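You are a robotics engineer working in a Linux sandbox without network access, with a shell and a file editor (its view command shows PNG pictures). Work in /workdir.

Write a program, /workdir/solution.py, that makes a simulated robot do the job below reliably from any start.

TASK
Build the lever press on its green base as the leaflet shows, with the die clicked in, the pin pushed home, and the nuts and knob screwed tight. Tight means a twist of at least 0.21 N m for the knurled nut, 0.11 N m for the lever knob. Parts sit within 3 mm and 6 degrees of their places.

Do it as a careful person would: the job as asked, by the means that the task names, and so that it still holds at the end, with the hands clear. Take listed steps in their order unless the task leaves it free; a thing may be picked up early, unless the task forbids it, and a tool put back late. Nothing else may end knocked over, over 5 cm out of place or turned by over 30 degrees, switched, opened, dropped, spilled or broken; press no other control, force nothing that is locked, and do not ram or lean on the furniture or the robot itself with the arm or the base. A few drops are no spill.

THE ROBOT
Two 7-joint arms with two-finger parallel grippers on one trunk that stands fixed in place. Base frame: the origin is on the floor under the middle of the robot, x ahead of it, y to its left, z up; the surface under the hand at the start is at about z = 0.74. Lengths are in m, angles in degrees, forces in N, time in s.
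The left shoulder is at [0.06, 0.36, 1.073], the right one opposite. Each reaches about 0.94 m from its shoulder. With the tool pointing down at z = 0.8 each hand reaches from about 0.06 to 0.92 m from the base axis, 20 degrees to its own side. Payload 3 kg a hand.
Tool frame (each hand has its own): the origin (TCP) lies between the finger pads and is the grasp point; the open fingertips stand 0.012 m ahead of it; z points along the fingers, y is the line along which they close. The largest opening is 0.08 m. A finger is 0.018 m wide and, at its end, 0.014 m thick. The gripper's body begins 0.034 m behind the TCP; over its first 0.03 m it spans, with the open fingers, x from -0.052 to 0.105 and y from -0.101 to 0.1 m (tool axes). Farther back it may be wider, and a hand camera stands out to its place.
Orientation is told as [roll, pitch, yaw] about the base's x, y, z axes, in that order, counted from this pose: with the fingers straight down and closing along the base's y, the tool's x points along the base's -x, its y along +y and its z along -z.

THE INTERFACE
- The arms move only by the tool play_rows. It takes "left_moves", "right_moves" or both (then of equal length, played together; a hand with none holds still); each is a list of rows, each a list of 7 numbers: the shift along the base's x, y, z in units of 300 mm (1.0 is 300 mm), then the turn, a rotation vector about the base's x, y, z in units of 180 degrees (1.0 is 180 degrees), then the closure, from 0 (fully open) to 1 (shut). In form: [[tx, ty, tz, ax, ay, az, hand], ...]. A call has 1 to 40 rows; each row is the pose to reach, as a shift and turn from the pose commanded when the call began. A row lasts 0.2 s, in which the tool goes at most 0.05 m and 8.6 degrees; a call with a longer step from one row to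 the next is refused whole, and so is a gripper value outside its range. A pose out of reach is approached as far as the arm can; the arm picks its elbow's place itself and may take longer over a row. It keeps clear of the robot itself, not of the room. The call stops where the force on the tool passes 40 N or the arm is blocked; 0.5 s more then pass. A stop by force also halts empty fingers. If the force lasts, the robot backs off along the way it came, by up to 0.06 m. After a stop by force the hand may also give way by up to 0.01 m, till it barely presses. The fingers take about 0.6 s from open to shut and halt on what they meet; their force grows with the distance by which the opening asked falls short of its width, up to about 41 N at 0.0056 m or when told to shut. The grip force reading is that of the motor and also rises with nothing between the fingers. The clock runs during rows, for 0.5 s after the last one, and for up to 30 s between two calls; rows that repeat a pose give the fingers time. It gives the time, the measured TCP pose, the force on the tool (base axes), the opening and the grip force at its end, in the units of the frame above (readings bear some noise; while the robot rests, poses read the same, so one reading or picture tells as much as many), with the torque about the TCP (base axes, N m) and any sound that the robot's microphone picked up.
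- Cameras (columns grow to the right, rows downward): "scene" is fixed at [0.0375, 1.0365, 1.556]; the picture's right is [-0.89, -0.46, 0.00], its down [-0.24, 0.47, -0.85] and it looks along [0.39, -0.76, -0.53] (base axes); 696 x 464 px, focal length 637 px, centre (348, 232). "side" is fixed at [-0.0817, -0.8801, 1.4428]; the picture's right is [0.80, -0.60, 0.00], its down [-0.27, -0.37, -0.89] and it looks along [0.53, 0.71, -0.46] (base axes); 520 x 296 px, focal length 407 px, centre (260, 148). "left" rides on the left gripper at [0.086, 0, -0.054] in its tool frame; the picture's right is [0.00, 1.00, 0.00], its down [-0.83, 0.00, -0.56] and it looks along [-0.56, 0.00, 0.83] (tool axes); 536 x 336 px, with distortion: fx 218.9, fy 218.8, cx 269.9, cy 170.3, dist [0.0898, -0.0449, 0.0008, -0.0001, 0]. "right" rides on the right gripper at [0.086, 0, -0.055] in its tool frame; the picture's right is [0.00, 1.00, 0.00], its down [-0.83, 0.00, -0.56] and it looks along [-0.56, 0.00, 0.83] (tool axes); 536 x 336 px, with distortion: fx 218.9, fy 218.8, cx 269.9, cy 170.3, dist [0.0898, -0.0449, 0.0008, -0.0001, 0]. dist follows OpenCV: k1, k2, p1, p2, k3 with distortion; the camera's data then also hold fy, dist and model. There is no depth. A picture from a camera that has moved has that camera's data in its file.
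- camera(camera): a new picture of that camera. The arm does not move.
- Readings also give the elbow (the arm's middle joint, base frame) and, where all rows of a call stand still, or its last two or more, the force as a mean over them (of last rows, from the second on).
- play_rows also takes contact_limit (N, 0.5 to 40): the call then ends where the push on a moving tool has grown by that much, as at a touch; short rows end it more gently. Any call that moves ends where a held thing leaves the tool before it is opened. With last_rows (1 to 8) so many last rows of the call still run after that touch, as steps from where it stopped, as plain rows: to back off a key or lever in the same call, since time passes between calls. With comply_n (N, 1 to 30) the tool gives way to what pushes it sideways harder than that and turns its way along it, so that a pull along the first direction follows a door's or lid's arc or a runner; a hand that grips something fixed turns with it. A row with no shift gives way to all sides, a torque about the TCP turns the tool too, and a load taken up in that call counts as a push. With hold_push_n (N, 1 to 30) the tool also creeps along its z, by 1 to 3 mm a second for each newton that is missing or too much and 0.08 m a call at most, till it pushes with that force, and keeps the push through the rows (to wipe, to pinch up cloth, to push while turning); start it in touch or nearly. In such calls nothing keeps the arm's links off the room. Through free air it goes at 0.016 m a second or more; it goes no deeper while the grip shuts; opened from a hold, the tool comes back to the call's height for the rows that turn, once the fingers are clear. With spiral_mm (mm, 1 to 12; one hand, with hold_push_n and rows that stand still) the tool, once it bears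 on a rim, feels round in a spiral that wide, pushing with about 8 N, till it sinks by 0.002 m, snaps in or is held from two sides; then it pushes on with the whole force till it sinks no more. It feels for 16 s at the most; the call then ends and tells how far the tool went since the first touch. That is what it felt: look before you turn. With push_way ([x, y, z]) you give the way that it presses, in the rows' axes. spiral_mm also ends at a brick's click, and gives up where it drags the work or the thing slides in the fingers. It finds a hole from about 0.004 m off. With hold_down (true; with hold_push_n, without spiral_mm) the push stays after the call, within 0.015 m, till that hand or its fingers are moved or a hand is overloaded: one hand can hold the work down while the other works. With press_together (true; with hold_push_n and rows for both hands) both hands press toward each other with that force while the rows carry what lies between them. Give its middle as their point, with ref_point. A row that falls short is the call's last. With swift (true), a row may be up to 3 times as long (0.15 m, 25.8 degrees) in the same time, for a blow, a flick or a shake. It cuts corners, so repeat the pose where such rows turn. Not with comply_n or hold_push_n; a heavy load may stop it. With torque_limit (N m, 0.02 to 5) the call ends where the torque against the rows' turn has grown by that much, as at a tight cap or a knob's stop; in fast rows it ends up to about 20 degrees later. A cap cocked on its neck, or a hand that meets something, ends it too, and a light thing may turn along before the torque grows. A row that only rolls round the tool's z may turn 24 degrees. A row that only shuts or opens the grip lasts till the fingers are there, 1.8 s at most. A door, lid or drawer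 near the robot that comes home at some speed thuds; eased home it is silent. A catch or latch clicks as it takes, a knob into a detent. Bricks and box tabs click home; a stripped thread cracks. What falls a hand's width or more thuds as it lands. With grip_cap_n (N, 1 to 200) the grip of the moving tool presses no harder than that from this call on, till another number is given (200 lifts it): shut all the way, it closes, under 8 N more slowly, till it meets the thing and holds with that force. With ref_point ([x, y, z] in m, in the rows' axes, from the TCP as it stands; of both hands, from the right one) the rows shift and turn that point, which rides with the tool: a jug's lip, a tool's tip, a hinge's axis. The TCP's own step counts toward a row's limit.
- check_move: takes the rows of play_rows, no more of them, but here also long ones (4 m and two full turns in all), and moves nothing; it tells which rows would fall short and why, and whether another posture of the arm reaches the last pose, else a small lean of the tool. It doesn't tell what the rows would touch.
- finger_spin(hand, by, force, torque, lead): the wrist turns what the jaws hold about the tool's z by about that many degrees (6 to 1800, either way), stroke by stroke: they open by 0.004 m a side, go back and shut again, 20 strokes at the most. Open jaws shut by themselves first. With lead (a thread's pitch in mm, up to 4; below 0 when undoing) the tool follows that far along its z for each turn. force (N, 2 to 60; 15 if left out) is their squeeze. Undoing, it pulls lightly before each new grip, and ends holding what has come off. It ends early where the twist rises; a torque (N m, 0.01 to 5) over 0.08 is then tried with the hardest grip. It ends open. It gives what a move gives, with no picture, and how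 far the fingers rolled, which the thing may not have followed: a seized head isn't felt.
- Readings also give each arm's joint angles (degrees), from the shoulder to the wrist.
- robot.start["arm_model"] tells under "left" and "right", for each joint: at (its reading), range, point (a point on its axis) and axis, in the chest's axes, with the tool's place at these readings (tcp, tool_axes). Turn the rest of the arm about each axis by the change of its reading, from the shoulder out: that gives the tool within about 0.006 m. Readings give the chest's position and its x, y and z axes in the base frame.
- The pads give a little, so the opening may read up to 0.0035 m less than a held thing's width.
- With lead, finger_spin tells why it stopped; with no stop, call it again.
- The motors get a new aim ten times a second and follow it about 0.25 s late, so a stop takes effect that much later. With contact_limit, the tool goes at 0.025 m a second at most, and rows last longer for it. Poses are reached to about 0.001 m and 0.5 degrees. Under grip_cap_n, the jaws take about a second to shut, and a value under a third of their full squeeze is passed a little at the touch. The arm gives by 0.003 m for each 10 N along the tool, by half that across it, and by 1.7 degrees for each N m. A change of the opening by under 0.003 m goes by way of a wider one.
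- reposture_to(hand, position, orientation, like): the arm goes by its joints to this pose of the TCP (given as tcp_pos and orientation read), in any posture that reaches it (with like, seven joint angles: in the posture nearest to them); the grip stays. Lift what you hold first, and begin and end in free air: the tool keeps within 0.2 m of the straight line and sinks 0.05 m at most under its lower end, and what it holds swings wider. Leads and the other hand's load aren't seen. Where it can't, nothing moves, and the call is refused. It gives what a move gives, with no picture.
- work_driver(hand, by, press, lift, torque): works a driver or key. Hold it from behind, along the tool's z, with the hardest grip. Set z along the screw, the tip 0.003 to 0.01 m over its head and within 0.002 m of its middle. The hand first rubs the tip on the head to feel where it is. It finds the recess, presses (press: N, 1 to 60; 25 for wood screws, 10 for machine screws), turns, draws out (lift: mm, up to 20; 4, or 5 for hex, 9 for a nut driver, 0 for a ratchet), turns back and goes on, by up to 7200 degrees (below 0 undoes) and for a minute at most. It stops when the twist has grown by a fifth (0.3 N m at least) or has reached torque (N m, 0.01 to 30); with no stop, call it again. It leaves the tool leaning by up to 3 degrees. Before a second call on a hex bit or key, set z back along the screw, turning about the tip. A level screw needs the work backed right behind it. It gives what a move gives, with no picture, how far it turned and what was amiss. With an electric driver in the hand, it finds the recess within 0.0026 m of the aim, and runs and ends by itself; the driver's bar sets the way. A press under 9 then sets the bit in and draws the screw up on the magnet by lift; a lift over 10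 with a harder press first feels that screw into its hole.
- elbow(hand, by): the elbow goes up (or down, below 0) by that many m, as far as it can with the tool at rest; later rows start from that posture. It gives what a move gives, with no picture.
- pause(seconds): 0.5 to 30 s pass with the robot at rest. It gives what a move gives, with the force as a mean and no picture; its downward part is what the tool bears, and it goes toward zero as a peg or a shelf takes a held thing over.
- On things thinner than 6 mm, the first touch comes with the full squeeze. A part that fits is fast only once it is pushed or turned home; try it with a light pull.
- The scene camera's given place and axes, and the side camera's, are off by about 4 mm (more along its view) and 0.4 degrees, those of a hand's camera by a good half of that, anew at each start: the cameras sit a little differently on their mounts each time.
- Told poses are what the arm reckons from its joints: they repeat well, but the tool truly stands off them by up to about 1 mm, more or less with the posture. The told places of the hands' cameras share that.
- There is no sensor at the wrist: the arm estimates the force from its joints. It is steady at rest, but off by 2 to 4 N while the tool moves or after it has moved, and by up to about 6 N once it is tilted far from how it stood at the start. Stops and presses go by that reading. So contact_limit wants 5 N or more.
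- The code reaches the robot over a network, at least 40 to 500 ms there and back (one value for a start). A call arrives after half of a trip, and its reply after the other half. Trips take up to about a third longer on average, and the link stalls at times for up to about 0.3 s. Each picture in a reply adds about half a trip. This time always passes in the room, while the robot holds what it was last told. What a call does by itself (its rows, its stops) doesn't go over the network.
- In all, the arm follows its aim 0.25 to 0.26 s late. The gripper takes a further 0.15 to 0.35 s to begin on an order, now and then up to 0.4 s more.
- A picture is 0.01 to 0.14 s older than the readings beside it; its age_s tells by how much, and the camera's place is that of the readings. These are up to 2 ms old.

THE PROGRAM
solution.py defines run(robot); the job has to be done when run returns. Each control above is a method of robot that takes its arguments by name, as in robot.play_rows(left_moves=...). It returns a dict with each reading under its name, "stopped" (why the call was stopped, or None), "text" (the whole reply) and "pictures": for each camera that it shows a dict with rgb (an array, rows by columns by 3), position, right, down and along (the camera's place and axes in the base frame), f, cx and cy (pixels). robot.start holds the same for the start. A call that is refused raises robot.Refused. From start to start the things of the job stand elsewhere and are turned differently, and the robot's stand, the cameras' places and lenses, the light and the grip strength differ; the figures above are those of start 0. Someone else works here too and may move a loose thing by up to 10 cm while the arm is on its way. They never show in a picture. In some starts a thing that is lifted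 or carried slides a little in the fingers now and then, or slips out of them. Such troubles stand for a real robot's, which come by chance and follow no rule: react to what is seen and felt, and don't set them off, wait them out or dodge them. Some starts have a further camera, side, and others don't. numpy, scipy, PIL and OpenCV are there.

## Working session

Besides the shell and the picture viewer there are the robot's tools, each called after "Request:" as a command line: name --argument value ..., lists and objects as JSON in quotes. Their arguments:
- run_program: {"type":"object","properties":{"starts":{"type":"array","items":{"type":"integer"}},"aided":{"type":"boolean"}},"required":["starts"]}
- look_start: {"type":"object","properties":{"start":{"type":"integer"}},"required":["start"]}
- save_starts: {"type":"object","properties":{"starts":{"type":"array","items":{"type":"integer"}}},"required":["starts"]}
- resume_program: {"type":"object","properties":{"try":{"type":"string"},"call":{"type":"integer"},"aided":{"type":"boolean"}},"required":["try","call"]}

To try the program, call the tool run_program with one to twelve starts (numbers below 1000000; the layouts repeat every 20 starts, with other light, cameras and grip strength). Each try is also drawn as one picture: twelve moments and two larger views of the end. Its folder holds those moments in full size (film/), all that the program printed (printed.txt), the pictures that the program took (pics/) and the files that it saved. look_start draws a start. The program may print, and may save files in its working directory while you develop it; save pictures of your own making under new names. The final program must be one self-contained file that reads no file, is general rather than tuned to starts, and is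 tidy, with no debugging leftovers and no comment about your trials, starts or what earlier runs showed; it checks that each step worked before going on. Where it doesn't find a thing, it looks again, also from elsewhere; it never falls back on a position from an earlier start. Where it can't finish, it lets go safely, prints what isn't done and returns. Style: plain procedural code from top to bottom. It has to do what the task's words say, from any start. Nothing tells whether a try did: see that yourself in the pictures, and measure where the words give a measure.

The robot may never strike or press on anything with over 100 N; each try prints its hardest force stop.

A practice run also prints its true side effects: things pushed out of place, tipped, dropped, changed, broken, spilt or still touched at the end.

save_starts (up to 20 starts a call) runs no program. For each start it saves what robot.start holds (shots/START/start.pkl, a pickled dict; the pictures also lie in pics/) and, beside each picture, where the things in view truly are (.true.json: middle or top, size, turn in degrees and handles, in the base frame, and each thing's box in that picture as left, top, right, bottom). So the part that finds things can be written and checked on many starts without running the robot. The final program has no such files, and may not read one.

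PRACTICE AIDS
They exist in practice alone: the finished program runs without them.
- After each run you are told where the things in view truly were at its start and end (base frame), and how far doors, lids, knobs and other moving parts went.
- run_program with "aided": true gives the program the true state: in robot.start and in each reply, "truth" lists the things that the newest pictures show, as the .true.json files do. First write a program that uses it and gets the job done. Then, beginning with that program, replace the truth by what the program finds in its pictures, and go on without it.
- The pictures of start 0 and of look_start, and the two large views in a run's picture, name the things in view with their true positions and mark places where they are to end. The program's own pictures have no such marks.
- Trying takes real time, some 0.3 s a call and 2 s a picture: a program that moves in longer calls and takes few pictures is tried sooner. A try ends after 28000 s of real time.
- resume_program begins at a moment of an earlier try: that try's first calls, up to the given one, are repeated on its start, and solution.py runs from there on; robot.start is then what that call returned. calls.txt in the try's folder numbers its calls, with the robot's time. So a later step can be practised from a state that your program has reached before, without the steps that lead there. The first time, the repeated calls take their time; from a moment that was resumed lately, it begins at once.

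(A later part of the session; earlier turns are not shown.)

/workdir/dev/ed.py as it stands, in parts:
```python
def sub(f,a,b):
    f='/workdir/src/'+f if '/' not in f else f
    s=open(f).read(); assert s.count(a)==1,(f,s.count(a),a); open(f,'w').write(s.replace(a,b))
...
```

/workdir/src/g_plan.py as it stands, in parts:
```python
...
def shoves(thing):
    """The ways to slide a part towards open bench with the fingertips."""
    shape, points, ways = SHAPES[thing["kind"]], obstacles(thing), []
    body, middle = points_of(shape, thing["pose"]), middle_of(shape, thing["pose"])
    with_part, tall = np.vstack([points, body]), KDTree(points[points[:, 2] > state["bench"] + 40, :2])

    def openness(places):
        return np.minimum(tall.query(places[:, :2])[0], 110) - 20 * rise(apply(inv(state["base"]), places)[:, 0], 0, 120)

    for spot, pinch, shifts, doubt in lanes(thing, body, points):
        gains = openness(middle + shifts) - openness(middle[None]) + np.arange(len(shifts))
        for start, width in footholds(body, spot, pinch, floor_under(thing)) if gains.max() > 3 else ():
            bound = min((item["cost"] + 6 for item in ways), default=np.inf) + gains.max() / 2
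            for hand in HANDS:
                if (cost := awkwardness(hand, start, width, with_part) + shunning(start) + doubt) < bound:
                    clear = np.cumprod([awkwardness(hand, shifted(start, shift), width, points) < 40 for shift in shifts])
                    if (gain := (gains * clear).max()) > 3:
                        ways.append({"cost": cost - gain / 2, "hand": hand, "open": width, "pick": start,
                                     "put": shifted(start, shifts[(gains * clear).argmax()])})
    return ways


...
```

```bash
cd /workdir && cat src/i_handle.py src/j_fit.py
```

```text
# ---------------------------------------------------------------- taking and carrying

def look_closely(views, thing, reach):
    """Corrects a loose part's pose from close views; a part that the newest does not show is forgotten."""
    kind, pose = thing["kind"], thing["pose"]
    shape, others = visible_shape(kind, pose), neighbours(pose, thing)
    turns = [0] if stands_round(kind, pose) else [-reach / 2, 0, reach / 2]
    pose = search(views, shape, [spun(pose, turn) for turn in turns], shift_grid(reach, 0.5), others)[0]
    pose = refine(views, shape, pose, freedom(2, 2, 0.3, yaw=len(turns) - 1), others)[0]
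    if search(views[-1:], shape, [pose], others=others)[1] < 0.28:
        forget(thing)
        raise Mishap(f"the {kind} is not where it was seen")
    thing["pose"] = pose


def traced(view, kind, held):
    """The edges that the view shows on the held part, as a shape in the tool frame."""
    slopes = cv2.GaussianBlur(view["slopes"], (0, 0), 1.0)
    cover = cover_of(view, SHAPES[kind], view["tool"] @ held, 2)
    rows, columns = np.nonzero(np.linalg.norm(slopes, axis=2) * view["mask"] * cover > 0.45)
    angles = np.arctan2(*slopes[rows, columns].T[::-1]) / 2
    pixels, normals = np.c_[columns, rows], np.c_[np.cos(angles), np.sin(angles)]
    offsets, weights = edge_offsets(view, pixels, normals, 1.5)
    pixels = pixels + normals * offsets[:, None]
    known = outline(dict(view, mask=np.ones_like(view["mask"])), SHAPES[kind], view["tool"] @ held)[0]
    points = known[KDTree(project(view, known)).query(pixels)[1]]
    scale = apply(inv(view["pose"]), points)[:, 2:] / view["focal"]
    for _ in range(3):
        points = points + ((pixels - project(view, points)) * scale) @ view["pose"][:3, :2].T
    axes = view["tool"][:3, :3]
    along, sight = (normals[:, ::-1] * [1, -1] * scale) @ view["pose"][:3, :2].T, view["pose"][:3, 3] - points
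    edges = np.c_[apply(inv(view["tool"]), points), along @ axes, sight @ axes, sight @ axes, weights]
    return [{"edges": edges[np.abs(offsets) < 0.5]}]


def shut_on(hand, kind, width, squeeze=200):
    jaws(hand, 0, squeeze)
    if not -4 < opening(hand) - width < 2:
        raise Mishap(f"the grip on the {kind} has the wrong width")


def grasp(hand, thing, grip, floor):
    """Looks closely at the part, grips it and notes how it sits in the fingers."""
    kind, pick = thing["kind"], above(thing["pose"] @ grip["pose"], floor, grip["open"])
    top = max(-5.0, -apply(inv(pick) @ thing["pose"], corners_of(SHAPES[kind]))[:, 2].min())
    state["shunned"].append(pick)
    state["jaws"][hand] = grip["open"]
    travel(hand, backed_off(pick, top + 100))
    views = [look(hand)]
    look_closely(views, thing, 7)
    move_freely(hand, backed_off(above(thing["pose"] @ grip["pose"], floor, grip["open"]), top + 28), contact_limit=12)
    views.append(look(hand))
    look_closely(views, thing, 2)
    pick = above(thing["pose"] @ grip["pose"], floor, grip["open"])
    move(hand, *(backed_off(pick, gap) for gap in (3, 2, 1, 0)), contact_limit=8)
    if size(twist_between(pick, tool(hand))[:3]) > 2.5:
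        raise Mishap(f"the hand met something on its way to the {kind}")
    shut_on(hand, kind, grip["width"])
    views.append(look(hand))
    pose = refine(views, visible_shape(kind, thing["pose"]), thing["pose"], freedom(1, 1, 0.4), reaches=(2, 1.5))[0]
    offset = twist_between(np.eye(4), inv(tool(hand)) @ pose @ grip["square"])
    held = frame(offset[0], 0, offset[2], pitch=offset[4]) @ inv(grip["square"])
    state["load"] = {"hand": hand, "thing": thing, "grip": grip, "held": held, "slid": np.zeros(6),
                     "edges": traced(views[-1], kind, held)}
    state["shunned"].pop()


def has_slid(view):
    """Compares the held part with how it sat before, and notes how it sits now."""
    load, pose = state["load"], view["tool"]
    edges, fits = load["edges"], []
    whole = dict(view, mask=np.ones_like(view["mask"]), slopes=view["slopes"] * view["mask"][..., None])
    sinking = np.vstack([freedom(z=1), freedom(y=0.5, yaw=1, axes=pose)])
    for doubt, pitches, shifts, twists in (
            (0, [0], shift_grid(20, 0.4, [UP]), sinking),
            (0.08, range(-36, 37, 3), shift_grid(12, 0.75, pose[:3, [0, 2]].T), freedom(1, 0.5, 1, 0, 2, 1, pose))):
        now = search([whole], edges, [pose @ frame(pitch=pitch) for pitch in pitches], shifts)[0]
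        now, score = search([whole], edges, [refine([view], edges, now, twists)[0]])
        slide = twist_between(np.eye(4), inv(pose) @ now)
        fits.append((score - doubt - size(slide) / 200, slide))
    slide = max(fits, key=first)[1]
    if size(slide[:3]) < 0.9 and abs(slide[4]) < 1.6:
        return False
    load["slid"] += slide
    load["held"] = frame(slide[0], 0, slide[2], pitch=slide[4]) @ load["held"]
    load["edges"] = traced(view, load["thing"]["kind"], load["held"])
    return True


def unload():
    """Notes that the part is no longer held, and that its pose is not known."""
    load, state["load"] = state["load"], None
    load["thing"]["pose"] = tool(load["hand"]) @ load["held"]
    forget(load["thing"])


def let_go():
    hand, width = state["load"]["hand"], state["load"]["grip"]["width"]
    unload()
    jaws(hand, width + 6)
    move_freely(hand, backed_off(state["aim"][hand], 45), step=15)


def lift():
    hand, thing = state["load"]["hand"], state["load"]["thing"]
    kind, aim = thing["kind"], state["aim"][hand]
    goal = backed_off(aim, 16 + lean_of(aim) / 2)
    if on_stand(kind, thing["pose"]):
        goal = shifted(aim, UP * (32 if kind == "punch" else 16))
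    if move(hand, goal, contact_limit=15):
        let_go()
        raise Mishap(f"the {kind} is caught")
    has_slid(look(hand))


def carry(goal):
    hand = state["load"]["hand"]
    move_freely(hand, *low_way(state["load"], state["aim"][hand], goal), step=28)
    if size(twist_between(goal, state["aim"][hand])) > 3:
        move_freely(hand, goal, contact_limit=15)


def holding_at(target):
    """The tool pose that brings the held part to the target, or as near as the hand can be there."""
    load = state["load"]
    width, points = load["grip"]["width"] + 6, obstacles(load["thing"])
    pose = above(target @ inv(load["held"]), state["bench"], width)
    if abs(load["slid"][4]) > 5 and awkwardness(load["hand"], pose, width, points) == np.inf:
        return above(target @ load["grip"]["pose"], state["bench"], width)
    return pose


def put_down(target):
    """Sets the held part down on the bench."""
    load = state["load"]
    hand, kind = load["hand"], load["thing"]["kind"]
    lift()
    carry(shifted(holding_at(target), UP * (14 + abs(load["slid"][4]))))
    has_slid(look(hand))
    move(hand, above(shifted(holding_at(target), -UP), state["bench"], load["grip"]["width"] + 6), step=1.2, contact_limit=6)
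    miss = twist_between(target, tool(hand) @ load["held"])
    let_go()
    if size(miss[:3]) < 4 and size(miss[3:]) < 4 and rank_of(kind, target) == 0:
        note(kind, target)


def shove(thing):
    """Slides a part away from where no hand can grip it properly. Tells whether there was a way to."""
    plan = None if on_stand(thing["kind"], thing["pose"]) else first_in_reach(shoves(thing), np.inf)
    if plan:
        hand, start = plan["hand"], plan["pick"]
        forget(thing)
        state["shunned"].append(start)
        state["jaws"][hand] = plan["open"]
        travel(hand, backed_off(start, 100))
        move_freely(hand, start, contact_limit=10)
        jaws(hand, 0, 15)
        move(hand, shifted(plan["put"], UP), step=5, contact_limit=12)
        state["last seen"][thing["kind"]] = thing["pose"][:3, 3] + (tool(hand) - start)[:3, 3]
        jaws(hand, opening(hand) + 7)
        move_freely(hand, backed_off(state["aim"][hand], 45), contact_limit=20)
    return bool(plan)


def recover():
    """After a mishap: puts back what is still held, and gets the hands clear."""
    load = state["load"]
    if load and opening(load["hand"]) < load["grip"]["width"] - 6:
        unload()
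    elif load:
        try:
            put_down(load["thing"]["pose"])
        except Mishap:
            park(load["hand"])
            raise
    for hand in HANDS:
        if state["jaws"][hand] == 0:
            jaws(hand, opening(hand) + 7)
        if tool(hand)[2, 3] < state["bench"] + 190:
            move(hand, backed_off(state["aim"][hand], 40), contact_limit=20)
            move(hand, raised(state["aim"][hand]), step=20)


# ---------------------------------------------------------------- fitting the parts

def inward(step):
    return state["base"][:3, 1] if step.kind == "pin" else -UP


def short_of_place(step, gap, like=None):
    """The pose of the part on its way in, that far short of its place, and else like the given one."""
    place = state["base"] @ step.place
    like = place if like is None else like
    return shifted(like, inward(step) * ((place - like)[:3, 3] @ inward(step) - gap))


def press_parts(but=None):
    return [(SHAPES[thing["kind"]], thing["pose"]) for thing in state["things"] if thing["fitted"] and thing is not but]


def with_parts(points, steps):
    return np.vstack([points] + [points_of(SHAPES[step.kind], short_of_place(step, 0)) for step in steps])


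def next_use(kind):
    """The steps before the next one for this kind of part, and the poses in which it may be let go then."""
    fitted = sum(thing["fitted"] for thing in state["things"] if thing["kind"] == kind)
    index = [step.kind for step in STEPS].index(kind) + fitted
    return STEPS[:index], [(like, 0.0) for like in likenesses(kind, short_of_place(STEPS[index], STEPS[index].release))]


def cost_onward(kind, pose, points):
    """What it costs to go on from a pose on the bench: to the press, or else to a better way to lie."""
    rank, targets = rank_of(kind, pose), next_use(kind)[1][::3 if kind in ROUND else 1]
    if rank and kind in THREADS:
        targets = []
    for (pitch, roll, lower), yaw in itertools.product(RESTS[kind], range(0, 360, 45)):
        if lower < rank and (kind, lower) != ("punch", 0):
            targets.append((frame(*pose[:2, 3], state["bench"], yaw) @ resting(kind, pitch, roll), 4 + 15 * lower))
    grips = grips_of(kind, pose, GRIP_CHOICES[1], 4) if rank else grips_of(kind, pose, STRAIGHT)
    return min((item["cost"] for item in transfers({"kind": kind, "pose": pose}, targets, grips, points)), default=np.inf)


def stopovers(thing):
    """Poses on the bench from which the part is easier to fit, each with the cost of what is then left to do."""
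    kind, stops = thing["kind"], []
    points, near = with_parts(obstacles(thing), next_use(kind)[0]), apply(state["base"], (-120, 0, 0))
    for pitch, roll, rank in RESTS[kind]:
        if rank <= rank_of(kind, thing["pose"]) and (kind, rank) != ("punch", 0):
            for pose in bench_poses(kind, resting(kind, pitch, roll), points, near, 4 if rank else 10):
                if (cost := cost_onward(kind, pose, points) + 2 + 3 * rank) < np.inf:
                    stops += [(like, cost) for like in likenesses(kind, pose)[::5 if stands_round(kind, pose) else 1]]
    return stops


def choose_transfer(things, to_press):
    """Which of these like parts to move and how: to the press if that is asked and can be done, else to a stopover."""
    kind, ways, stops = things[0]["kind"], [], {}
    for choices, final in itertools.product(GRIP_CHOICES, (True, False)):
        if final and (not to_press or (kind in THREADS and choices is not STRAIGHT)):
            continue
        for k, thing in enumerate(things):
            if not final and k not in stops:
                stops[k] = stopovers(thing)
            targets, count = (next_use(kind)[1], 1) if final else (stops[k], 4)
            ways += [dict(item, final=final)
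                     for item in transfers(thing, targets, grips_of(kind, thing["pose"], choices, count), obstacles(thing))]
        plan = first_in_reach(ways, 20 if kind == "pin" else 12)
        if plan:
            return plan
    return first_in_reach(ways, np.inf)


def effort(thing, points):
    """How hard it is to get at a loose part."""
    kind, least = thing["kind"], np.inf
    for choices, extra in zip(GRIP_CHOICES, (0, 5)):
        if least > extra:
            for hand, grip, like in itertools.product(HANDS, grips_of(kind, thing["pose"], choices, 4),
                                                      likenesses(kind, thing["pose"])):
                pick = above(like @ grip["pose"], state["bench"], grip["open"])
                least = min(least, awkwardness(hand, pick, grip["open"], points) + grip["cost"] + extra)
    return least


def next_transfer(step):
    """The next part to move for this step: first those that would be hard to get at after it."""
    for thing in state["things"]:
        if not thing["fitted"] and thing["kind"] != step.kind:
            points = obstacles(thing)
            later = effort(thing, with_parts(points, [step]))
            if later > 7 and later > effort(thing, points) + 4 and (plan := choose_transfer([thing], False)):
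                return plan
    plan = choose_transfer(loose(step.kind), True)
    thing = plan["thing"] if plan else loose(step.kind)[0]
    if (not plan or len(state["shunned"]) in (5, 9, 13)) and shove(thing):
        raise Mishap(f"the {step.kind} had to be slid to where it can be gripped")
    if not plan:
        forget(thing)
        raise Mishap(f"no hand can get at the {step.kind}")
    return plan


def line_up(step, target):
    """Brings the held part before its opening. Gives the target as this hand's camera sees it."""
    load = state["load"]
    hand, outward = load["hand"], -inward(step) * (step.entry + 4 - step.release)
    guide = next(thing for thing in state["things"] if thing["kind"] == step.guide)
    lift()
    check_hold()
    carry(shifted(target @ inv(load["held"]), outward + UP * 8))
    view = look(hand)
    has_slid(view)
    check_hold()
    view["mask"] *= 1 - cover_of(view, SHAPES[step.kind], view["tool"] @ load["held"], 3)
    seen, score = refine([view], SHAPES[step.guide], guide["pose"], freedom(1, 1, 0.3, yaw=0.2), press_parts(guide))
    corrected = seen @ inv(guide["pose"]) @ target
    if score > 0.35 and size(twist_between(target, corrected)) < 4:
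        target = corrected
    move_freely(hand, shifted(target @ inv(load["held"]), outward), step=5)
    return target


def check_hold():
    kind, slid = state["load"]["thing"]["kind"], state["load"]["slid"]
    if max(abs(slid[4]) / 5, abs(slid[0]) / 3, abs(slid[2]) / 8) > (3 if kind == "punch" else 1):
        raise Mishap(f"the {kind} sits askew in the fingers")


def slide_in(step, target):
    """Moves the held part to the target, feeling round for the opening where it meets a rim."""
    load, direction = state["load"], inward(step)
    hand, slack = load["hand"], 4 if step.kind in FASTENED else 2.2
    start, across = state["aim"][hand], [axis for axis in state["base"][:3, :3].T if abs(axis @ direction) < 0.5]
    for aside in sorted(shift_grid(3, 1.5, across), key=size):
        goal = shifted(target, aside) @ inv(load["held"])
        if aside.any():
            back = shifted(state["aim"][hand], -direction * 3)
            move(hand, back, shifted(goal, direction * ((back - goal)[:3, 3] @ direction)), contact_limit=12)
        for limit in (6, 8, 10):
            move(hand, goal, step=1.5, contact_limit=limit)
            if (goal - tool(hand))[:3, 3] @ direction < slack:
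                return
        has_slid(look(hand))
    move(hand, start, contact_limit=20)
    raise Mishap(f"the {step.kind} did not go in")


def click_in(step):
    hand = state["load"]["hand"]
    for newtons in (12, 20, 28):
        play(hand, [state["aim"][hand]] * 8, hold_push_n=newtons, push_way=list(inward(step)))
        if "snap" in state["heard"] or "click" in state["heard"]:
            return
    raise Mishap(f"the {step.kind} did not click in")


def push_home(step):
    """Pushes on the end of the pin's head with the side of the shut fingers. Tells which hand did it."""
    beside = apply(short_of_place(step, 19), (0, 0, 7)) + UP * 6
    touches = [tool_at(beside, yaw_of(state["base"]) + yaw) for yaw in (90, -90)]
    hand, touch = min(itertools.product(HANDS, touches), key=lambda item: awkwardness(*item, 0, np.zeros((0, 3))))
    before = shifted(touch, -inward(step) * 8)
    state["jaws"][hand] = 2
    make_ready(hand)
    travel(hand, backed_off(before, 40))
    move_freely(hand, before, contact_limit=10)
    move(hand, shifted(touch, inward(step) * 4), step=1, contact_limit=7)
    move_freely(hand, before, backed_off(before, 40), step=15)
    return hand


def turn_about(hand, axis, angle, sink=0.0, step=20.0, **options):
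    """Turns the tool clockwise, as seen from above, about the upright axis through a point."""
    start = shifted(state["aim"][hand], -UP * sink)
    count = int(abs(angle) / step) + 1
    return play(hand, [spun(start, -angle * k / count, axis) for k in range(count + 1)], **options)


def start_thread(entry):
    """Sets the held part on its stud and turns it until it holds against a light pull."""
    load = state["load"]
    hand, kind = load["hand"], load["thing"]["kind"]
    for aside in ((0, 0), (0, 0), (1, 0), (-1, 0), (0, 1), (0, -1)):
        start = shifted(entry, (*aside, 0))
        turn_about(hand, start[:3, 3], wrist_turn(hand, tool(hand)) - 100, step=8)
        start = spun(start, yaw_of(state["aim"][hand] @ load["held"]) - yaw_of(start))
        move_freely(hand, start @ inv(load["held"]))
        move(hand, shifted(start, -UP * 11) @ inv(load["held"]), step=0.7, contact_limit=5)
        turn_about(hand, start[:3, 3], 200, sink=0.8, step=8)
        if move(hand, shifted(state["aim"][hand], UP * (5 if kind == "nut" else 14)), step=0.7, contact_limit=7):
            return
    raise Mishap(f"the {kind} did not take to its thread")


def twists_over(hand, axis, angle, count):
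    """Turns the tool step by step, and gives the twist that is read after each step."""
    start = state["aim"][hand]
    return [play(hand, [spun(start, -angle * k / count, axis)])[hand + "_moment"][2] for k in range(1, count + 1)]


def screw_tight(hand, kind, place):
    """Runs the part down its stud, and turns on slowly until three strokes have met enough twist."""
    (grip, width), (pitch, tight, stroke, squeeze) = GRIPS[kind][0], THREADS[kind]
    axis, turned_by, stops, proofs, idle = place[:3, 3], 200.0, 0, 0, []
    for _ in range(26):
        jaws(hand, width + 5.5)
        height = grip[2, 3] + 1 + max(0.0, 5.5 - (turned_by + 100) / 360) * pitch
        level = tool_at(axis + UP * height, yaw_of(tool(hand)))
        move_freely(hand, level)
        if proofs == 3:
            move_freely(hand, backed_off(level, 45), step=15)
            return
        if turned_by < 1900 and stops < 3:
            turn_about(hand, axis, wrist_turn(hand, level) - 100)
            shut_on(hand, kind, width, squeeze)
            stops = stops + 1 if turn_about(hand, axis, 200, torque_limit=0.4)["stopped"] else 0
        else:
            idle += twists_over(hand, axis, wrist_turn(hand, level) - 100, 15)
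            shut_on(hand, kind, width, squeeze)
            twists = np.convolve(twists_over(hand, axis, stroke, stroke // 3), np.ones(3) / 3, "valid")
            proofs += np.percentile(twists, 85) - np.mean(idle) > tight
        turned_by += 100 - wrist_turn(hand, tool(hand))
    raise Mishap(f"the {kind} did not get tight")


def drive_home(step, target):
    """Fits the held part, which is on its way in, and leaves it."""
    hand = state["load"]["hand"]
    if step.kind in THREADS:
        unload()
        screw_tight(hand, step.kind, shifted(target, -UP * step.release))
        return
    slide_in(step, target)
    if step.kind == "die":
        click_in(step)
    let_go()
    if step.kind == "pin":
        push_home(step)


def seen_gap(step, hand):
    """How far short of its place the part is seen on the press, or None if it is not seen there."""
    kind, place = step.kind, short_of_place(step, 0)
    shape, others, views, score = SHAPES[kind], press_parts(), [], 0
    leans = (0, 3, 6) if kind == "bridge" else (0,)
    twists = freedom(0.3, 0.3, 0.5) if kind in ROUND else freedom(0.5, 0.5, 0.5, pitch=max(leans) / 2, yaw=0.5)
    for yaw, pitch in ((0, -25), (-40 * SIDE[hand], -15), (35 * SIDE[hand], -10)):
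        views += look_from(hand, [facing(middle_of(shape, place), 180, yaw, pitch + 25 * (kind == "pin"))])
        home = search(views, shape, [place @ frame(pitch=lean) for lean in leans], others=others)[0]
        home, home_score = refine(views, shape, home, twists, others)
        poses = [short_of_place(step, gap) for gap in np.arange(3.5, step.entry + 2)]
        pose, score = refine(views, shape, search(views, shape, poses, shift_grid(1, 1), others)[0], twists, others)
        if home_score > max(0.34, score - 0.1) and size(twist_between(place, home)[:3]) < 2.5:
            return 0.0
    return (place - pose)[:3, 3] @ inward(step) if score > 0.45 else None


def fit(step):
    """Does one step of the leaflet, trying again after mishaps. Gives the last mishap if it cannot."""
    kind, plan, fastened, trouble = step.kind, None, False, None
    state.update(heard="", shunned=[])
    for _ in range(18):
        try:
            if trouble:
                recover()
            trouble = None
            gap = seen_gap(step, plan["hand"]) if plan and plan["final"] and missing(kind) else None
            if gap == 0 and (fastened or kind not in FASTENED):
                note(kind, short_of_place(step, 0), fitted=True)
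                return None
            fastened = False
            if gap is None:
                plan = None
                for sought in {kind, *state["last seen"]}:
                    look_for(sought)
                if not loose(kind):
                    return f"the {kind} was not found"
                plan = next_transfer(step)
                plan["thing"]["pose"] = plan["like"]
                grasp(plan["hand"], plan["thing"], plan["grip"], plan["floor"])
                if not plan["final"]:
                    put_down(plan["target"])
                    state["shunned"].append(plan["pick"])
                    continue
                plan["target"] = line_up(step, plan["target"])
                if kind in THREADS:
                    start_thread(shifted(plan["target"], UP * (step.entry + 4 - step.release)))
            else:
                grip = dict(plan["grip"], pose=plan["grip"]["square"], open=plan["grip"]["width"] + 7)
                grasp(plan["hand"], note(kind, short_of_place(step, gap, plan["target"])), grip, state["bench"])
            drive_home(step, plan["target"])
            fastened = True
        except Mishap as mishap:
            trouble = str(mishap)
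            print("Trying again:", trouble)
    return trouble or f"the {kind} could not be fitted"


def make_sure_of_pin():
    """The pin sits loosely in its holes, so it is pushed home once more after the work on the lever."""
    step = next(step for step in STEPS if step.kind == "pin")
    state["things"] = [thing for thing in state["things"] if thing["kind"] != "pin"]
    recover()
    if seen_gap(step, push_home(step)) != 0:
        raise Mishap("the pin is not seen to be home")


def attempt(action):
    """Tries the action up to three times. Gives the last mishap if it never works."""
    for _ in range(3):
        try:
            return action()
        except Mishap as mishap:
            trouble = str(mishap)
    return trouble


def run(robot):
    state.update({"robot": robot, "readings": dict(robot.start), "heard": "", "bench": 740.0, "load": None,
                  "last seen": {}, "jaws": dict.fromkeys(HANDS, WIDE), "mount": dict.fromkeys(HANDS, NOMINAL_MOUNT)})
    state["aim"] = {hand: tool(hand) for hand in HANDS}
    to_do, trouble = list(STEPS), attempt(get_to_know_bench)
    while to_do and not trouble:
        trouble = fit(to_do[0])
        if not trouble:
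            to_do.pop(0)
    trouble = trouble or attempt(make_sure_of_pin)
    attempt(recover)
    for hand in HANDS:
        with contextlib.suppress(Mishap):
            park(hand)
    if trouble:
        print(f"Stopped: {trouble}. Not fitted:", ", ".join(step.kind for step in to_do) or "nothing")
    else:
        print("The press is built.")
```

```bash
cd /workdir && cat src/h_survey.py dev/log.py dev/nearsim.py dev/sum.sh dev/fumble.py
```

```text
# ---------------------------------------------------------------- looking round

def note(kind, pose, fitted=False):
    state["things"].append({"kind": kind, "pose": pose, "fitted": fitted})
    if on_stand(kind, pose):
        state["stands"].append((STANDS[kind], pose))
    return state["things"][-1]


def forget(thing):
    state["things"] = [other for other in state["things"] if other is not thing]
    state["last seen"][thing["kind"]] = thing["pose"][:3, 3]


def facing(point, distance, yaw=0.0, pitch=0.0):
    """The tool pose from which the camera sees the point in the clear part of its picture."""
    return tool_at(point, yaw, pitch) @ frame(0.45 * distance - 86, 0, 55 - 0.893 * distance)


def overhead(x, y, yaw=0.0):
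    """The tool pose from which the camera looks down on a place of the bench."""
    return tool_at((x, y, state["bench"] + 260), yaw, 20) @ frame(-86, 0, 55)


def nearer_hand(point):
    return min(HANDS, key=lambda hand: size(point - SHOULDER[hand]))


def look_from(hand, poses):
    """Views from the poses, each brought within the arm's reach."""
    views, points = [], obstacles() if state["things"] else np.zeros((0, 3))
    for pose in poses:
        for _ in range(4):
            outward = (pose[:3, 3] - SHOULDER[hand]) * [1, 1, 0]
            length = stretch(hand, pose)
            pose = shifted(pose, outward / size(outward) * (np.clip(length, 240, 690) - length))
        while gaps(pose, WIDE, points).min() < 15 and pose[2, 3] < state["bench"] + 330:
            pose = shifted(pose, UP * 15)
        make_ready(hand)
        if reachable(hand, pose):
            state["jaws"][hand] = WIDE
            travel(hand, pose)
            views.append(look(hand))
    return views


def remounted(hand, views, mount):
    state["mount"][hand] = mount
    return [dict(view, pose=view["tool"] @ mount) for view in views]


def find_base():
    """The base's rough pose, seen from high up."""
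    bench, views = state["bench"], []
    for x, y in ((550, 150), (430, 60), (650, 250), (450, 400)):
        for hand in HANDS:
            seen = look_from(hand, [tool_at((x, y * SIDE[hand], bench + 310), 0, 15)])
            views += remounted(hand, seen, mount_from_fingers(seen)) if seen else []
        found = find(views, "base", frame(z=bench), (200, -550), (950, 550), 3)
        score, base = max(found, key=first, default=(0, None))
        if score > 0.5:
            return base
    raise Mishap("the green base was not found")


def sweep(hand, base, rows=(-205, -110, -15), columns=(100, 300), yaw=0.0):
    """Views from above of the bench on this hand's side of the base."""
    spots = [(x, y * SIDE[hand]) for k, y in enumerate(columns) for x in rows[::(-1) ** k]]
    return look_from(hand, [overhead(*(base[:2, 3] + spot), -yaw * SIDE[hand]) for spot in spots])


def overlaps(kind, pose):
    """Whether the part at this pose would be where a known thing is."""
    middles = apply(pose, [piece["corners"].mean(0) for piece in SHAPES[kind] if "corners" in piece])
    for other, place in neighbours(pose):
        if other is STANDS.get(kind) and on_stand(kind, pose):
            continue
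        local, apart = apply(inv(place), middles), (place - pose)[:3, 3]
        depth = min((local @ piece["planes"][:, :3].T + piece["planes"][:, 3]).max(1).min()
                    for piece in other if "planes" in piece)
        if depth < 1 or (other is not SHAPES["base"] and size(apart[:2]) < 15 and abs(apart[2]) < 25):
            return True
    return False


def find_on_bench(views, kind, rest, count):
    middle = state["base"][:2, 3]
    return find(views, kind, rest, middle - (290, 510), middle + (260, 410), count)


def spot_parts(views):
    """Notes the parts that stand ready on the bench, the clearest first."""
    found = [(score, kind, pose) for kind in GRIPS for score, pose in find_on_bench(
        views, kind, frame(z=state["bench"] + ON_STAND.get(kind, 0)), 14 if kind in ROUND else 4)]
    for score, kind, pose in sorted(found, key=first, reverse=True):
        if score > 0.42 and missing(kind) and not overlaps(kind, pose):
            note(kind, pose)


def ways_to_lie(kind):
    """The part at rest on the bench, on the base and on its stand."""
    rests = [shifted(resting(kind, pitch, roll), UP * (state["bench"] + level))
             for pitch, roll, _ in RESTS[kind] for level in (0, 14)]
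    return rests + [frame(z=state["bench"] + ON_STAND[kind])] if kind in ON_STAND else rests


def without_known_things(views):
    """The views, with the things that are accounted for marked so that they catch no attention."""
    known = [(PILLARS + LABEL if shape is SHAPES["base"] else shape, pose) for shape, pose in scenery()[:len(state["things"])]]
    for view in views:
        covers = [cover_of(view, shape, pose, 1) for shape, pose in known if apply(inv(view["pose"]), pose[:3, 3])[2] > 110]
        view["unexplained"] = view["mask"] * (sum(covers) == 0)
    return views


def how_it_lies(views, kind, point):
    """The likeliest pose of a part that lies near the point, flat or leaning on something, after its score."""
    shape = SHAPES[kind]
    span = np.ptp(corners_of(shape), axis=0).max() / 2 + 30

    def candidates(rests):
        found = [item for rest in rests for item in find(views, kind, rest, point[:2] - span, point[:2] + span, 2)]
        return [pose for _, pose in sorted(found, key=first, reverse=True)[:6]]

    flat = candidates(ways_to_lie(kind))
    leaning = candidates([shifted(resting(kind, pitch, roll, lean), UP * state["bench"])
                          for pitch, roll, _ in RESTS[kind][:2] for lean in (-36, -22, -10, 10, 22, 36)])
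    results = [(0.0, 0.0, None)]
    for poses, twists, doubt in ((flat, freedom(1, 1, 0.3, yaw=1), 0), (flat + leaning, freedom(*[3] * 6), 0.1)):
        for pose in poses:
            seen, others, middle = visible_shape(kind, pose), neighbours(pose), middle_of(shape, pose)
            if doubt:
                tipped = [twisted(pose, np.r_[0, 0, 0, tip], middle) for tip in shift_grid(4, 4)]
                pose = search(views, seen, tipped, shift_grid(9, 1.5, np.eye(3)), others)[0]
            pose, score = refine(views, seen, pose, twists, others, (5, 4, 3, 2, 1.5), middle)
            if not overlaps(kind, pose):
                score = score * rise(colour_score(views, seen, pose), -0.3, 0.4) - doubt
                blank_side_up = kind == "die" and tilt_of(pose) > 135
                results.append((score - 0.16 * blank_side_up, score, pose))
    return max(results, key=first)[1:]


def ever_wider_views(near):
    """Batches of views: round a place, if one is given, then over the bench and round the press."""
    base = state["base"]
    if near is not None:
        yield look_from(nearer_hand(near), [overhead(near[0] + x, near[1] + y)
                                            for x, y in ((-90, -60), (-90, 60), (20, 60), (20, -60))])
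    for hand in HANDS:
        yield sweep(hand, base)
    for hand in HANDS:
        yield look_from(hand, [facing(apply(base, (0, 0, 20)), 250, yaw, -15) for yaw in (-70, 0, 70)])
    for hand in HANDS:
        yield sweep(hand, base, (-240, -150, -60, 30), (30, 190, 350), 25)


def look_for(kind):
    """Looks for parts of this kind that are missing, in whatever way they may lie."""
    near, examined = state["last seen"].pop(kind, None), []
    batches = ever_wider_views(near)
    while missing(kind) and (views := next(batches, None)) is not None:
        found, suspects = [] if near is None else [(0.2, np.r_[near[:2], state["bench"] + 15])], []
        for rest in ways_to_lie(kind):
            for score, pose in find_on_bench(without_known_things(views), kind, rest, 10 if kind in ROUND else 4):
                far = 2 * rise(inset(pose[None, :2, 3])[0], -30, -90)
                far += 0 if near is None else rise(size((pose[:3, 3] - near)[:2]), 130, 400)
                found.append((score / (1 + far + 1.5 * overlaps(kind, pose)), middle_of(SHAPES[kind], pose)))
        for score, point in sorted(found, key=first, reverse=True):
            if score > 0.12 and all(size((point - other)[:2]) > 22 for other in examined + suspects):
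                suspects.append(point)
        for point in suspects[:3]:
            if missing(kind):
                hand = nearer_hand(point)
                close = look_from(hand, [facing(point, 190, yaw - 20 * SIDE[hand], pitch)
                                         for yaw, pitch in ((-70, -5), (0, 22), (0, -15), (70, -5))])
                score, pose = how_it_lies(without_known_things(close), kind, point)
                examined.append(point)
                if score > 0.42:
                    note(kind, pose)


def get_to_know_bench():
    """Finds the base, calibrates both cameras on it, and finds the leaflet and the parts."""
    state.update(things=[], stands=[])
    base, views, places = find_base(), [], []
    for hand in ("right", "left"):
        seen = look_from(hand, [facing(apply(base, (0, 0, 20)), 230, yaw, pitch)
                                for yaw, pitch in ((0, 22), (0, 0), (0, -25), (-65, 0), (65, 0))])
        if len(seen) < 3:
            raise Mishap(f"the {hand} hand cannot look at the base")
        seen = remounted(hand, seen, mount_from_fingers(seen))
        base = search(seen, SHAPES["base"], [base, base @ frame(yaw=180)], shift_grid(12, 1.5))[0]
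        base = refine(seen, SHAPES["base"], base, freedom(3, 3, 3, yaw=2))[0]
        mount, base = calibrate(seen, state["mount"][hand], base)
        places.append(base)
        views += remounted(hand, seen, mount) + sweep(hand, base)
    base = twisted(places[0], twist_between(*places) / 2)
    state.update(base=base, bench=base[2, 3], leaflet=find_leaflet(views, base))
    note("base", base, fitted=True)
    spot_parts(views)
    state["worktop"] = np.vstack([apply(pose, corners_of(shape))[:, :2] for shape, pose in scenery()])
    for kind in GRIPS:
        look_for(kind)




# ======== development logging (not part of the final program)
import pickle, time, builtins, traceback, os
np.set_printoptions(precision=1,suppress=True,linewidth=200)
LOG=open('log.txt','w'); NC=[0]; TR={'r':[]}
def log(*a): builtins.print(f'#{NC[0]}',*a,file=LOG,flush=True)
def print(*a): log('PRINT',*a); ('Trying again:' in a or 'heard' in a[0]) or builtins.print(f'#{NC[0]}',*[str(x)[:70] for x in a])
def rel(p): return np.r_[p[:3,3]-state['base'][:3,3],yaw_of(p),tilt_of(p)] if 'base' in state else p[:3,3]
def tr(k): return [(np.array(t['centre'])*1000-state['base'][:3,3]).round().tolist()+[t['yaw'],t['tilt']] for t in TR.get('now',[]) if t['name'].endswith(k)]
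class Spy:
    def __init__(s,r): s.r=r; s.start=r.start; s.Refused=r.Refused
    def __getattr__(s,c):
        def f(**a):
            NC[0]+=1
            if NC[0]>TR.get('budget',2100): raise RuntimeError('call budget')
            try: r=getattr(s.r,c)(**a)
            except s.Refused as e: log('REFUSED',c,e); raise
            if c=='camera' and 'truth' in r: TR['now']=r['truth']
            if c=='check_move' and 'short' in r['text']: log('check',r['text'][-150:])
            if c=='reposture_to': log('REPOSTURE',a['hand'],state['readings'][a['hand']+'_joint angles'],'->',r[a['hand']+'_joint angles'],r['stopped'])
            if c=='play_rows':
                h='left' if 'left_moves' in a else 'right'; o={k:round(v,2) for k,v in a.items() if 'moves' not in k and k not in('push_way','grip_cap_n')}
                x=[l[:100] for l in r['text'].split('\n') if not l.startswith(('left_','right_','chest','t:','left joints','right joints')) and 'so far' not in l]
                if o or x: log('  play',h[0],len(a[h+'_moves']),o,'t',r['t'],np.array(r[h+'_tcp_pos'])*1000-(state['base'][:3,3] if 'base' in state else 0),r[h+'_orientation'],'F',r[h+'_ft_force'],'Mz',r[h+'_moment'][2],'w',round(r[h+'_grip_width']*1000,1),r[h+'_gripper_force'],*x,*([r[h+'_joint angles']] if x and not o else []))
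                if any('heard' in l and 'snap' not in l for l in x): print(*[l for l in x if 'heard' in l])
            return r
        return f
def wrap(name,after=None,before=None):
    g=globals()[name]
    def f(*a,**k):
        if before: before(*a,**k)
        t=time.process_time(); r=g(*a,**k)
        if after: after(r,time.process_time()-t,*a,**k)
        return r
    globals()[name]=f
def _view(r,t,picture,tcp,op,mount):
    d={k:v for k,v in picture.items() if k!='rgb'}; d.update(png=cv2.imencode('.png',picture['rgb'])[1],tcp_mm=tcp,opening=op,mount=mount,truth=TR.get('now'),
        load=state['load'] or {},things=state['things'],base=state.get('base'))
    pickle.dump(d,open(f'v{NC[0]:04d}.pkl','wb'))
def dump(tag,**k): pickle.dump(dict({a:b for a,b in state.items() if a not in('robot','readings')},**k),open(f's{NC[0]:04d}_{tag}.pkl','wb'))
wrap('make_view',_view)
wrap('search',lambda r,t,*a,**k: TR.update(s=TR.get('s',[])[-5:]+[round(float(r[1]),2)]))
wrap('refine',lambda r,t,*a,**k: TR.update(r=TR['r'][-7:]+[r]))
wrap('spot_parts',lambda r,t,*a,**k: log('spot',round(t),'s',[(x['kind'],*rel(x['pose']).round().astype(int).tolist()[:4]) for x in state['things'][1:]],'missing',[k for k in GRIPS if missing(k)]))
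wrap('how_it_lies',lambda r,t,v,k,p: log('LIES',k,len(v),'views at',p-state['base'][:3,3],'score %.2f'%r[0],r[1] is not None and (middle_of(SHAPES[k],r[1])-state['base'][:3,3],rel(r[1])[3:],rank_of(k,r[1])),tr(k),round(t),'s'))
wrap('get_to_know_bench',lambda r,t: log('base',state['base'][:3,3],round(yaw_of(state['base']),2),'leaflet',None if state['leaflet'] is None else rel(state['leaflet'])))
wrap('next_transfer',lambda r,t,step: log('PLAN',r['thing']['kind'],r['hand'],'final' if r['final'] else 'RELAY','cost',round(r['cost'],1),'pick',rel(r['pick']),'put',rel(r['put']),'gripcost',r['grip']['cost'],round(t,1),'s',np.array(state['readings'][r['hand']+'_joint angles']).round()))
wrap('low_way',lambda r,t,l,a,b: log('  way',len(r),'z',sorted({round(p[2,3]-state['bench']) for p in r}),round(t,1),'s'))
wrap('grasp',lambda r,t,h,thing,g,f: log('  took',twist_between(np.eye(4),state['load']['held']@g['square']),'w',round(opening(h),1),'scores',[round(x[1],2) for x in TR['r'][-3:]],tr(thing['kind'])))
def _slid(r,t,v):
    L=state['load']; k=L['thing']['kind']; bel=middle_of(SHAPES[k],v['tool']@L['held'])
    T=sorted([x for x in TR.get('now',[]) if x['name'].endswith(k)],key=lambda x: size(np.array(x['centre'])*1000-bel))[:1]
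    log('  SLID' if r else '  held',k,L['slid'][[0,1,2,4,5]],'near',twist_between(np.eye(4),inv(v['tool'])@TR['r'][-2][0])[[0,1,2,4]],'scores',TR['s'][-3],TR['s'][-1],'w',round(v['opening'],1),*[((np.array(x['centre'])*1000-bel)@v['tool'][:3,:3],x['tilt']) for x in T])
wrap('has_slid',_slid)
wrap('line_up',lambda r,t,s,e: log('  lineup',twist_between(e,r),'%.2f'%TR['r'][-1][1]))
wrap('seen_gap',lambda r,t,s,h: log('  CHECK',s.kind,r,'home %.2f'%TR['r'][-2][1],twist_between(short_of_place(s,0),TR['r'][-2][0]),'raised %.2f'%TR['r'][-1][1],twist_between(short_of_place(s,0),TR['r'][-1][0])[:3],tr(s.kind)))
def _tw(r,t,h,axis,angle,n):
    log('  TWIST' if angle>0 and state['jaws'][h]==0 else '  idle',round(angle),'mean %.2f p85 %.2f'%(np.mean(r),np.percentile(np.convolve(r,np.ones(3)/3,'valid'),85)),'F',state['readings'][h+'_gripper_force'],
        *([[t['yaw'] for t in state['robot'].camera(camera=h)['truth'] if t['name'][-3:] in('nut','nob') and size(np.array(t['centre'][:2])*1000-axis[:2])<10]] if 'now' in TR and state['jaws'][h]==0 else []))
wrap('twists_over',_tw)
wrap('fit',None,lambda step: dump(step[0],step=[k for k,s in enumerate(STEPS) if s is step][0]))
wrap('next_transfer',None,lambda step: dump('plan',step=[k for k,s in enumerate(STEPS) if s is step][0]))
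_run=run
def run(robot):
    try: _run(Spy(robot))
    except Exception: log(traceback.format_exc()); builtins.print(traceback.format_exc()[-400:])
    log('END cpu',round(time.process_time()),'t',state['readings']['t'])
src=open('/workdir/dev/plansim.py').read().split("if __name__")[0]; exec(src)
def can_pick(kind,pose,points):
    foot=apply(pose,corners_of(SHAPES[kind]))[:,2].min(); floor=foot if foot>state['bench']+4 else state['bench']
    for tier,choices in enumerate(GRIP_CHOICES):
        for hand,grip in itertools.product(HANDS,grips_of(kind,pose,choices,99)):
            for like in likenesses(kind,pose):
                pick=above(like@grip['pose'],floor,grip['open'])
                if hand_points(pick,0)[0][:,2].min()<max(floor+6,(like@grip['pose'])[2,3]-8) and awkwardness(hand,pick,grip['open'],points)<np.inf: return tier
    return -1
if __name__=='__main__':
  rng=np.random.default_rng(int(sys.argv[1])); N=int(sys.argv[2]); cache={}
  for kind in sys.argv[3:]:
    res=[]; bad=[]; t=time.time(); rng=np.random.default_rng(int(sys.argv[1]))
    for _ in range(N):
        n=int(rng.integers(20))
        if n not in cache: setup(n); cache[n]=dict(state)
        state.update(cache[n]); state['things']=list(state['things'])
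        for s in STEPS[:[s.kind for s in STEPS].index(kind)]:
            if loose(s.kind): forget(loose(s.kind)[0])
            note(s.kind,short_of_place(s,0),True)
        for x in loose(kind): forget(x)
        P=obstacles(); tree=KDTree(P); pitch,roll,rank=RESTS[kind][0 if rng.random()<0.5 and kind!='punch' else rng.integers(1,len(RESTS[kind]))]
        if kind in('bar','lever') and pitch==90: pitch,roll,rank=RESTS[kind][0]
        while 1:
            level=14*(rng.random()<.5); xy=rng.uniform(-1,1,2)*(100,135)
            pose=frame(*(state['base'][:2,3]+xy),state['bench']+level,rng.uniform(0,360))@resting(kind,pitch,roll)
            B=points_of(SHAPES[kind],pose); L=apply(inv(state['base']),B); inside=(np.abs(L[:,:2])<(48,80)).all(1)
            if level and (np.abs(xy)<(44,76)).all() and tree.query(B[L[:,2]>17])[0].min()>2.5 and not overlaps(kind,pose) or not level and not inside.any() and tree.query(B)[0].min()>2.5 and not overlaps(kind,pose): break
        res.append(can_pick(kind,pose,P))
        if res[-1]<0:
            txt='%d:(%d,%d,%d)r%d'%(BASES[n][0],*xy,level,rank)
            for k in range(3):
                th=note(kind,pose); t1=time.time(); p=first_in_reach(shoves(th),np.inf); forget(th)
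                if not p: txt+=' NONE'; break
                d=(p['put']-p['pick'])[:3,3]; pose=shifted(pose,d-d/size(d)*5); m=middle_of(SHAPES[kind],pose)-state['base'][:3,3]
                if level and not (np.abs(m[:2])<(48,80)).all(): pose=shifted(pose,-UP*14); level=0
                txt+='>(%d,%d)L%dw%d/%ds'%(*m[:2],lean_of(p['pick'])+.5,p['open'],time.time()-t1)
                if can_pick(kind,pose,P)>=0: res[-1]=3; break
            bad.append(txt+('' if res[-1]==3 else ' FAIL')+' |')
    print(kind,[res.count(k) for k in (0,1,2,3,-1)],*bad,'%ds'%(time.time()-t),flush=True)
#!/bin/bash
# short digest of runs: sum.sh 021
for d in /workdir/runs/$1_start*; do echo "== $(basename $d)"; grep -E "PRINT|FUMBLE|SLID|LIES|RELAY|REFUSED|END|Error|left the tool|out of reach|spiral|passed|blocked| check " $d/log.txt | sed -E 's/  +/ /g; s/array//g; s/gripcost.*//; s/ F \[.*\] Mz/ Mz/' | cut -c1-${2:-170}; done
# ======== practice only: opens the hand during some carries, to rehearse picking fallen parts up
FUMBLED=set(); P_FUMBLE=dict.fromkeys(GRIPS,0.3)
_carry=carry
def carry(goal):
    load=state['load']; hand,kind=load['hand'],load['thing']['kind']
    rng=TR.setdefault('rng',np.random.default_rng(int(state['base'][0,3]*1e6)%100000))
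    if kind not in FUMBLED and rng.random()<P_FUMBLE[kind]:
        FUMBLED.add(kind)
        poses=way(hand,[state['aim'][hand],*low_way(load,state['aim'][hand],goal)],28); poses+=poses[-1:]*3
        k=int(rng.integers(0,len(poses)-3)); a=max(k-10,0)
        for j in range(0,a,20): play(hand,poses[j:min(j+20,a)])
        rows=rows_of(hand,poses[a:k+4])
        for r in rows[-4:]: r[6]=1-(load['grip']['width']+8)/80
        call('play_rows',**{hand+'_moves':rows}); state['aim'][hand]=poses[k+3]
        log('FUMBLE',kind,rel(poses[k+2]))
        jaws(hand,0)
    _carry(goal)
```

```bash
cd /workdir && python - <<'E'
exec(open('dev/ed.py').read())
sub('g_plan','if gains.max() > 3 else ()','if gains.max() > 8 else ()')
sub('g_plan','(gain := (gains * clear).max()) > 3','(gain := (gains * clear).max()) > 8')
E
grep -n "> 8" src/g_plan.py; cat dev/ed.py dev/build.py; (timeout 500 python dev/nearsim.py 1 30 pin > /tmp/n1.txt &  timeout 500 python dev/nearsim.py 1 30 lever > /tmp/n2.txt; wait); cat /tmp/n1.txt /tmp/n2.txt
```

```text
def sub(f,a,b):
    f='/workdir/src/'+f if '/' not in f else f
    s=open(f).read(); assert s.count(a)==1,(f,s.count(a),a); open(f,'w').write(s.replace(a,b))
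def func(f,name,new):
    import re
    f='/workdir/src/'+f; s=open(f).read()
    m=re.search(r'^def '+name+r'\(.*?(?=^\S|\Z)',s[0:],re.S|re.M)
    i=m.start(); m2=re.search(r'^\S',s[i+1:][s[i+1:].index('\n'):],re.M)
    j=len(s) if not m2 else i+1+s[i+1:].index('\n')+m2.start()
    open(f,'w').write(s[:i]+(new.strip('\n')+'\n\n\n' if new.strip() else '')+s[j:])
import sys,glob
s=''.join(open(f).read() for f in sorted(glob.glob('/workdir/src/*.py'))+sys.argv[1:])
open('/workdir/solution.py','w').write(s.rstrip()+'\n')
compile(s,'solution.py','exec'); print(len(s.splitlines()),'lines')
pin [2, 8, 4, 11, 5] 695:(-44,-91,0)r1>(-123,-170)L20w25/9s>(-94,-277)L0w1/13s | 495:(24,74,14)r1>(-53,153)L48w1/13s | 495:(29,59,14)r0>(0,166)L48w41/17s | 645:(83,88,0)r0>(28,184)L0w62/5s | 595:(-57,89,0)r0>(-168,89)L20w51/18s | 595:(-24,-49,14)r1 NONE FAIL | 495:(32,-11,14)r0 NONE FAIL | 695:(57,-55,0)r0 NONE FAIL | 495:(-68,122,0)r1>(-175,150)L48w1/7s | 595:(-44,-98,0)r0>(-151,-127)L0w23/15s | 695:(89,-40,0)r1 NONE FAIL | 595:(61,-62,0)r0>(61,-89)L20w46/10s>(89,-197)L0w14/9s | 645:(-60,-69,0)r1>(-104,-94)L48w24/11s | 595:(62,114,0)r1>(7,210)L48w25/8s>(-100,239)L0w1/6s>(-155,143)L0w1/4s | 645:(92,39,0)r0>(36,135)L20w45/4s | 645:(-35,11,14)r1 NONE FAIL | 201s
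lever [4, 3, 3, 20, 0] 695:(-44,-91,0)r2>(-119,-135)L0w32/11s | 645:(70,25,0)r0>(70,-61)L20w1/2s | 495:(77,43,0)r2>(57,115)L0w29/16s | 495:(-36,51,14)r2>(-7,158)L20w41/16s | 695:(-75,63,0)r0>(-130,-33)L0w63/14s | 645:(73,-121,0)r2>(18,-217)L0w32/9s | 495:(27,-38,14)r0>(105,-117)L20w36/17s | 645:(96,62,0)r0>(40,158)L0w31/2s | 645:(90,-73,0)r2>(34,-170)L0w31/2s | 495:(95,-35,0)r2>(95,-146)L0w29/8s | 495:(72,-29,0)r2>(72,-140)L0w45/5s | 595:(51,113,0)r2>(51,224)L0w42/11s | 495:(72,-34,0)r0>(72,-145)L0w45/5s | 695:(29,-63,14)r0>(0,-170)L0w28/13s | 495:(92,-28,0)r0>(92,-139)L0w46/8s | 695:(-26,-99,0)r2>(-137,-99)L0w29/12s | 645:(65,-56,0)r2>(65,-167)L0w23/11s | 695:(-57,-48,0)r2>(-122,-11)L20w1/7s | 595:(-35,28,14)r2>(-131,84)L35w35/15s | 645:(36,-71,14)r2>(7,-178)L0w30/14s | 219sTraceback (most recent call last):
  File "<stdin>", line 2, in <module>
  File "<string>", line 3, in sub
FileNotFoundError: [Errno 2] No such file or directory: '/workdir/src/g_plan'
```

```bash
cd /workdir && python - <<'E'
exec(open('dev/ed.py').read())
sub('g_plan.py','if gains.max() > 3 else ()','if gains.max() > 8 else ()')
sub('g_plan.py','(gain := (gains * clear).max()) > 3','(gain := (gains * clear).max()) > 8')
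E
python dev/build.py dev/log.py; cp -r src /tmp/src_v4a
```

```text
1847 lines
```

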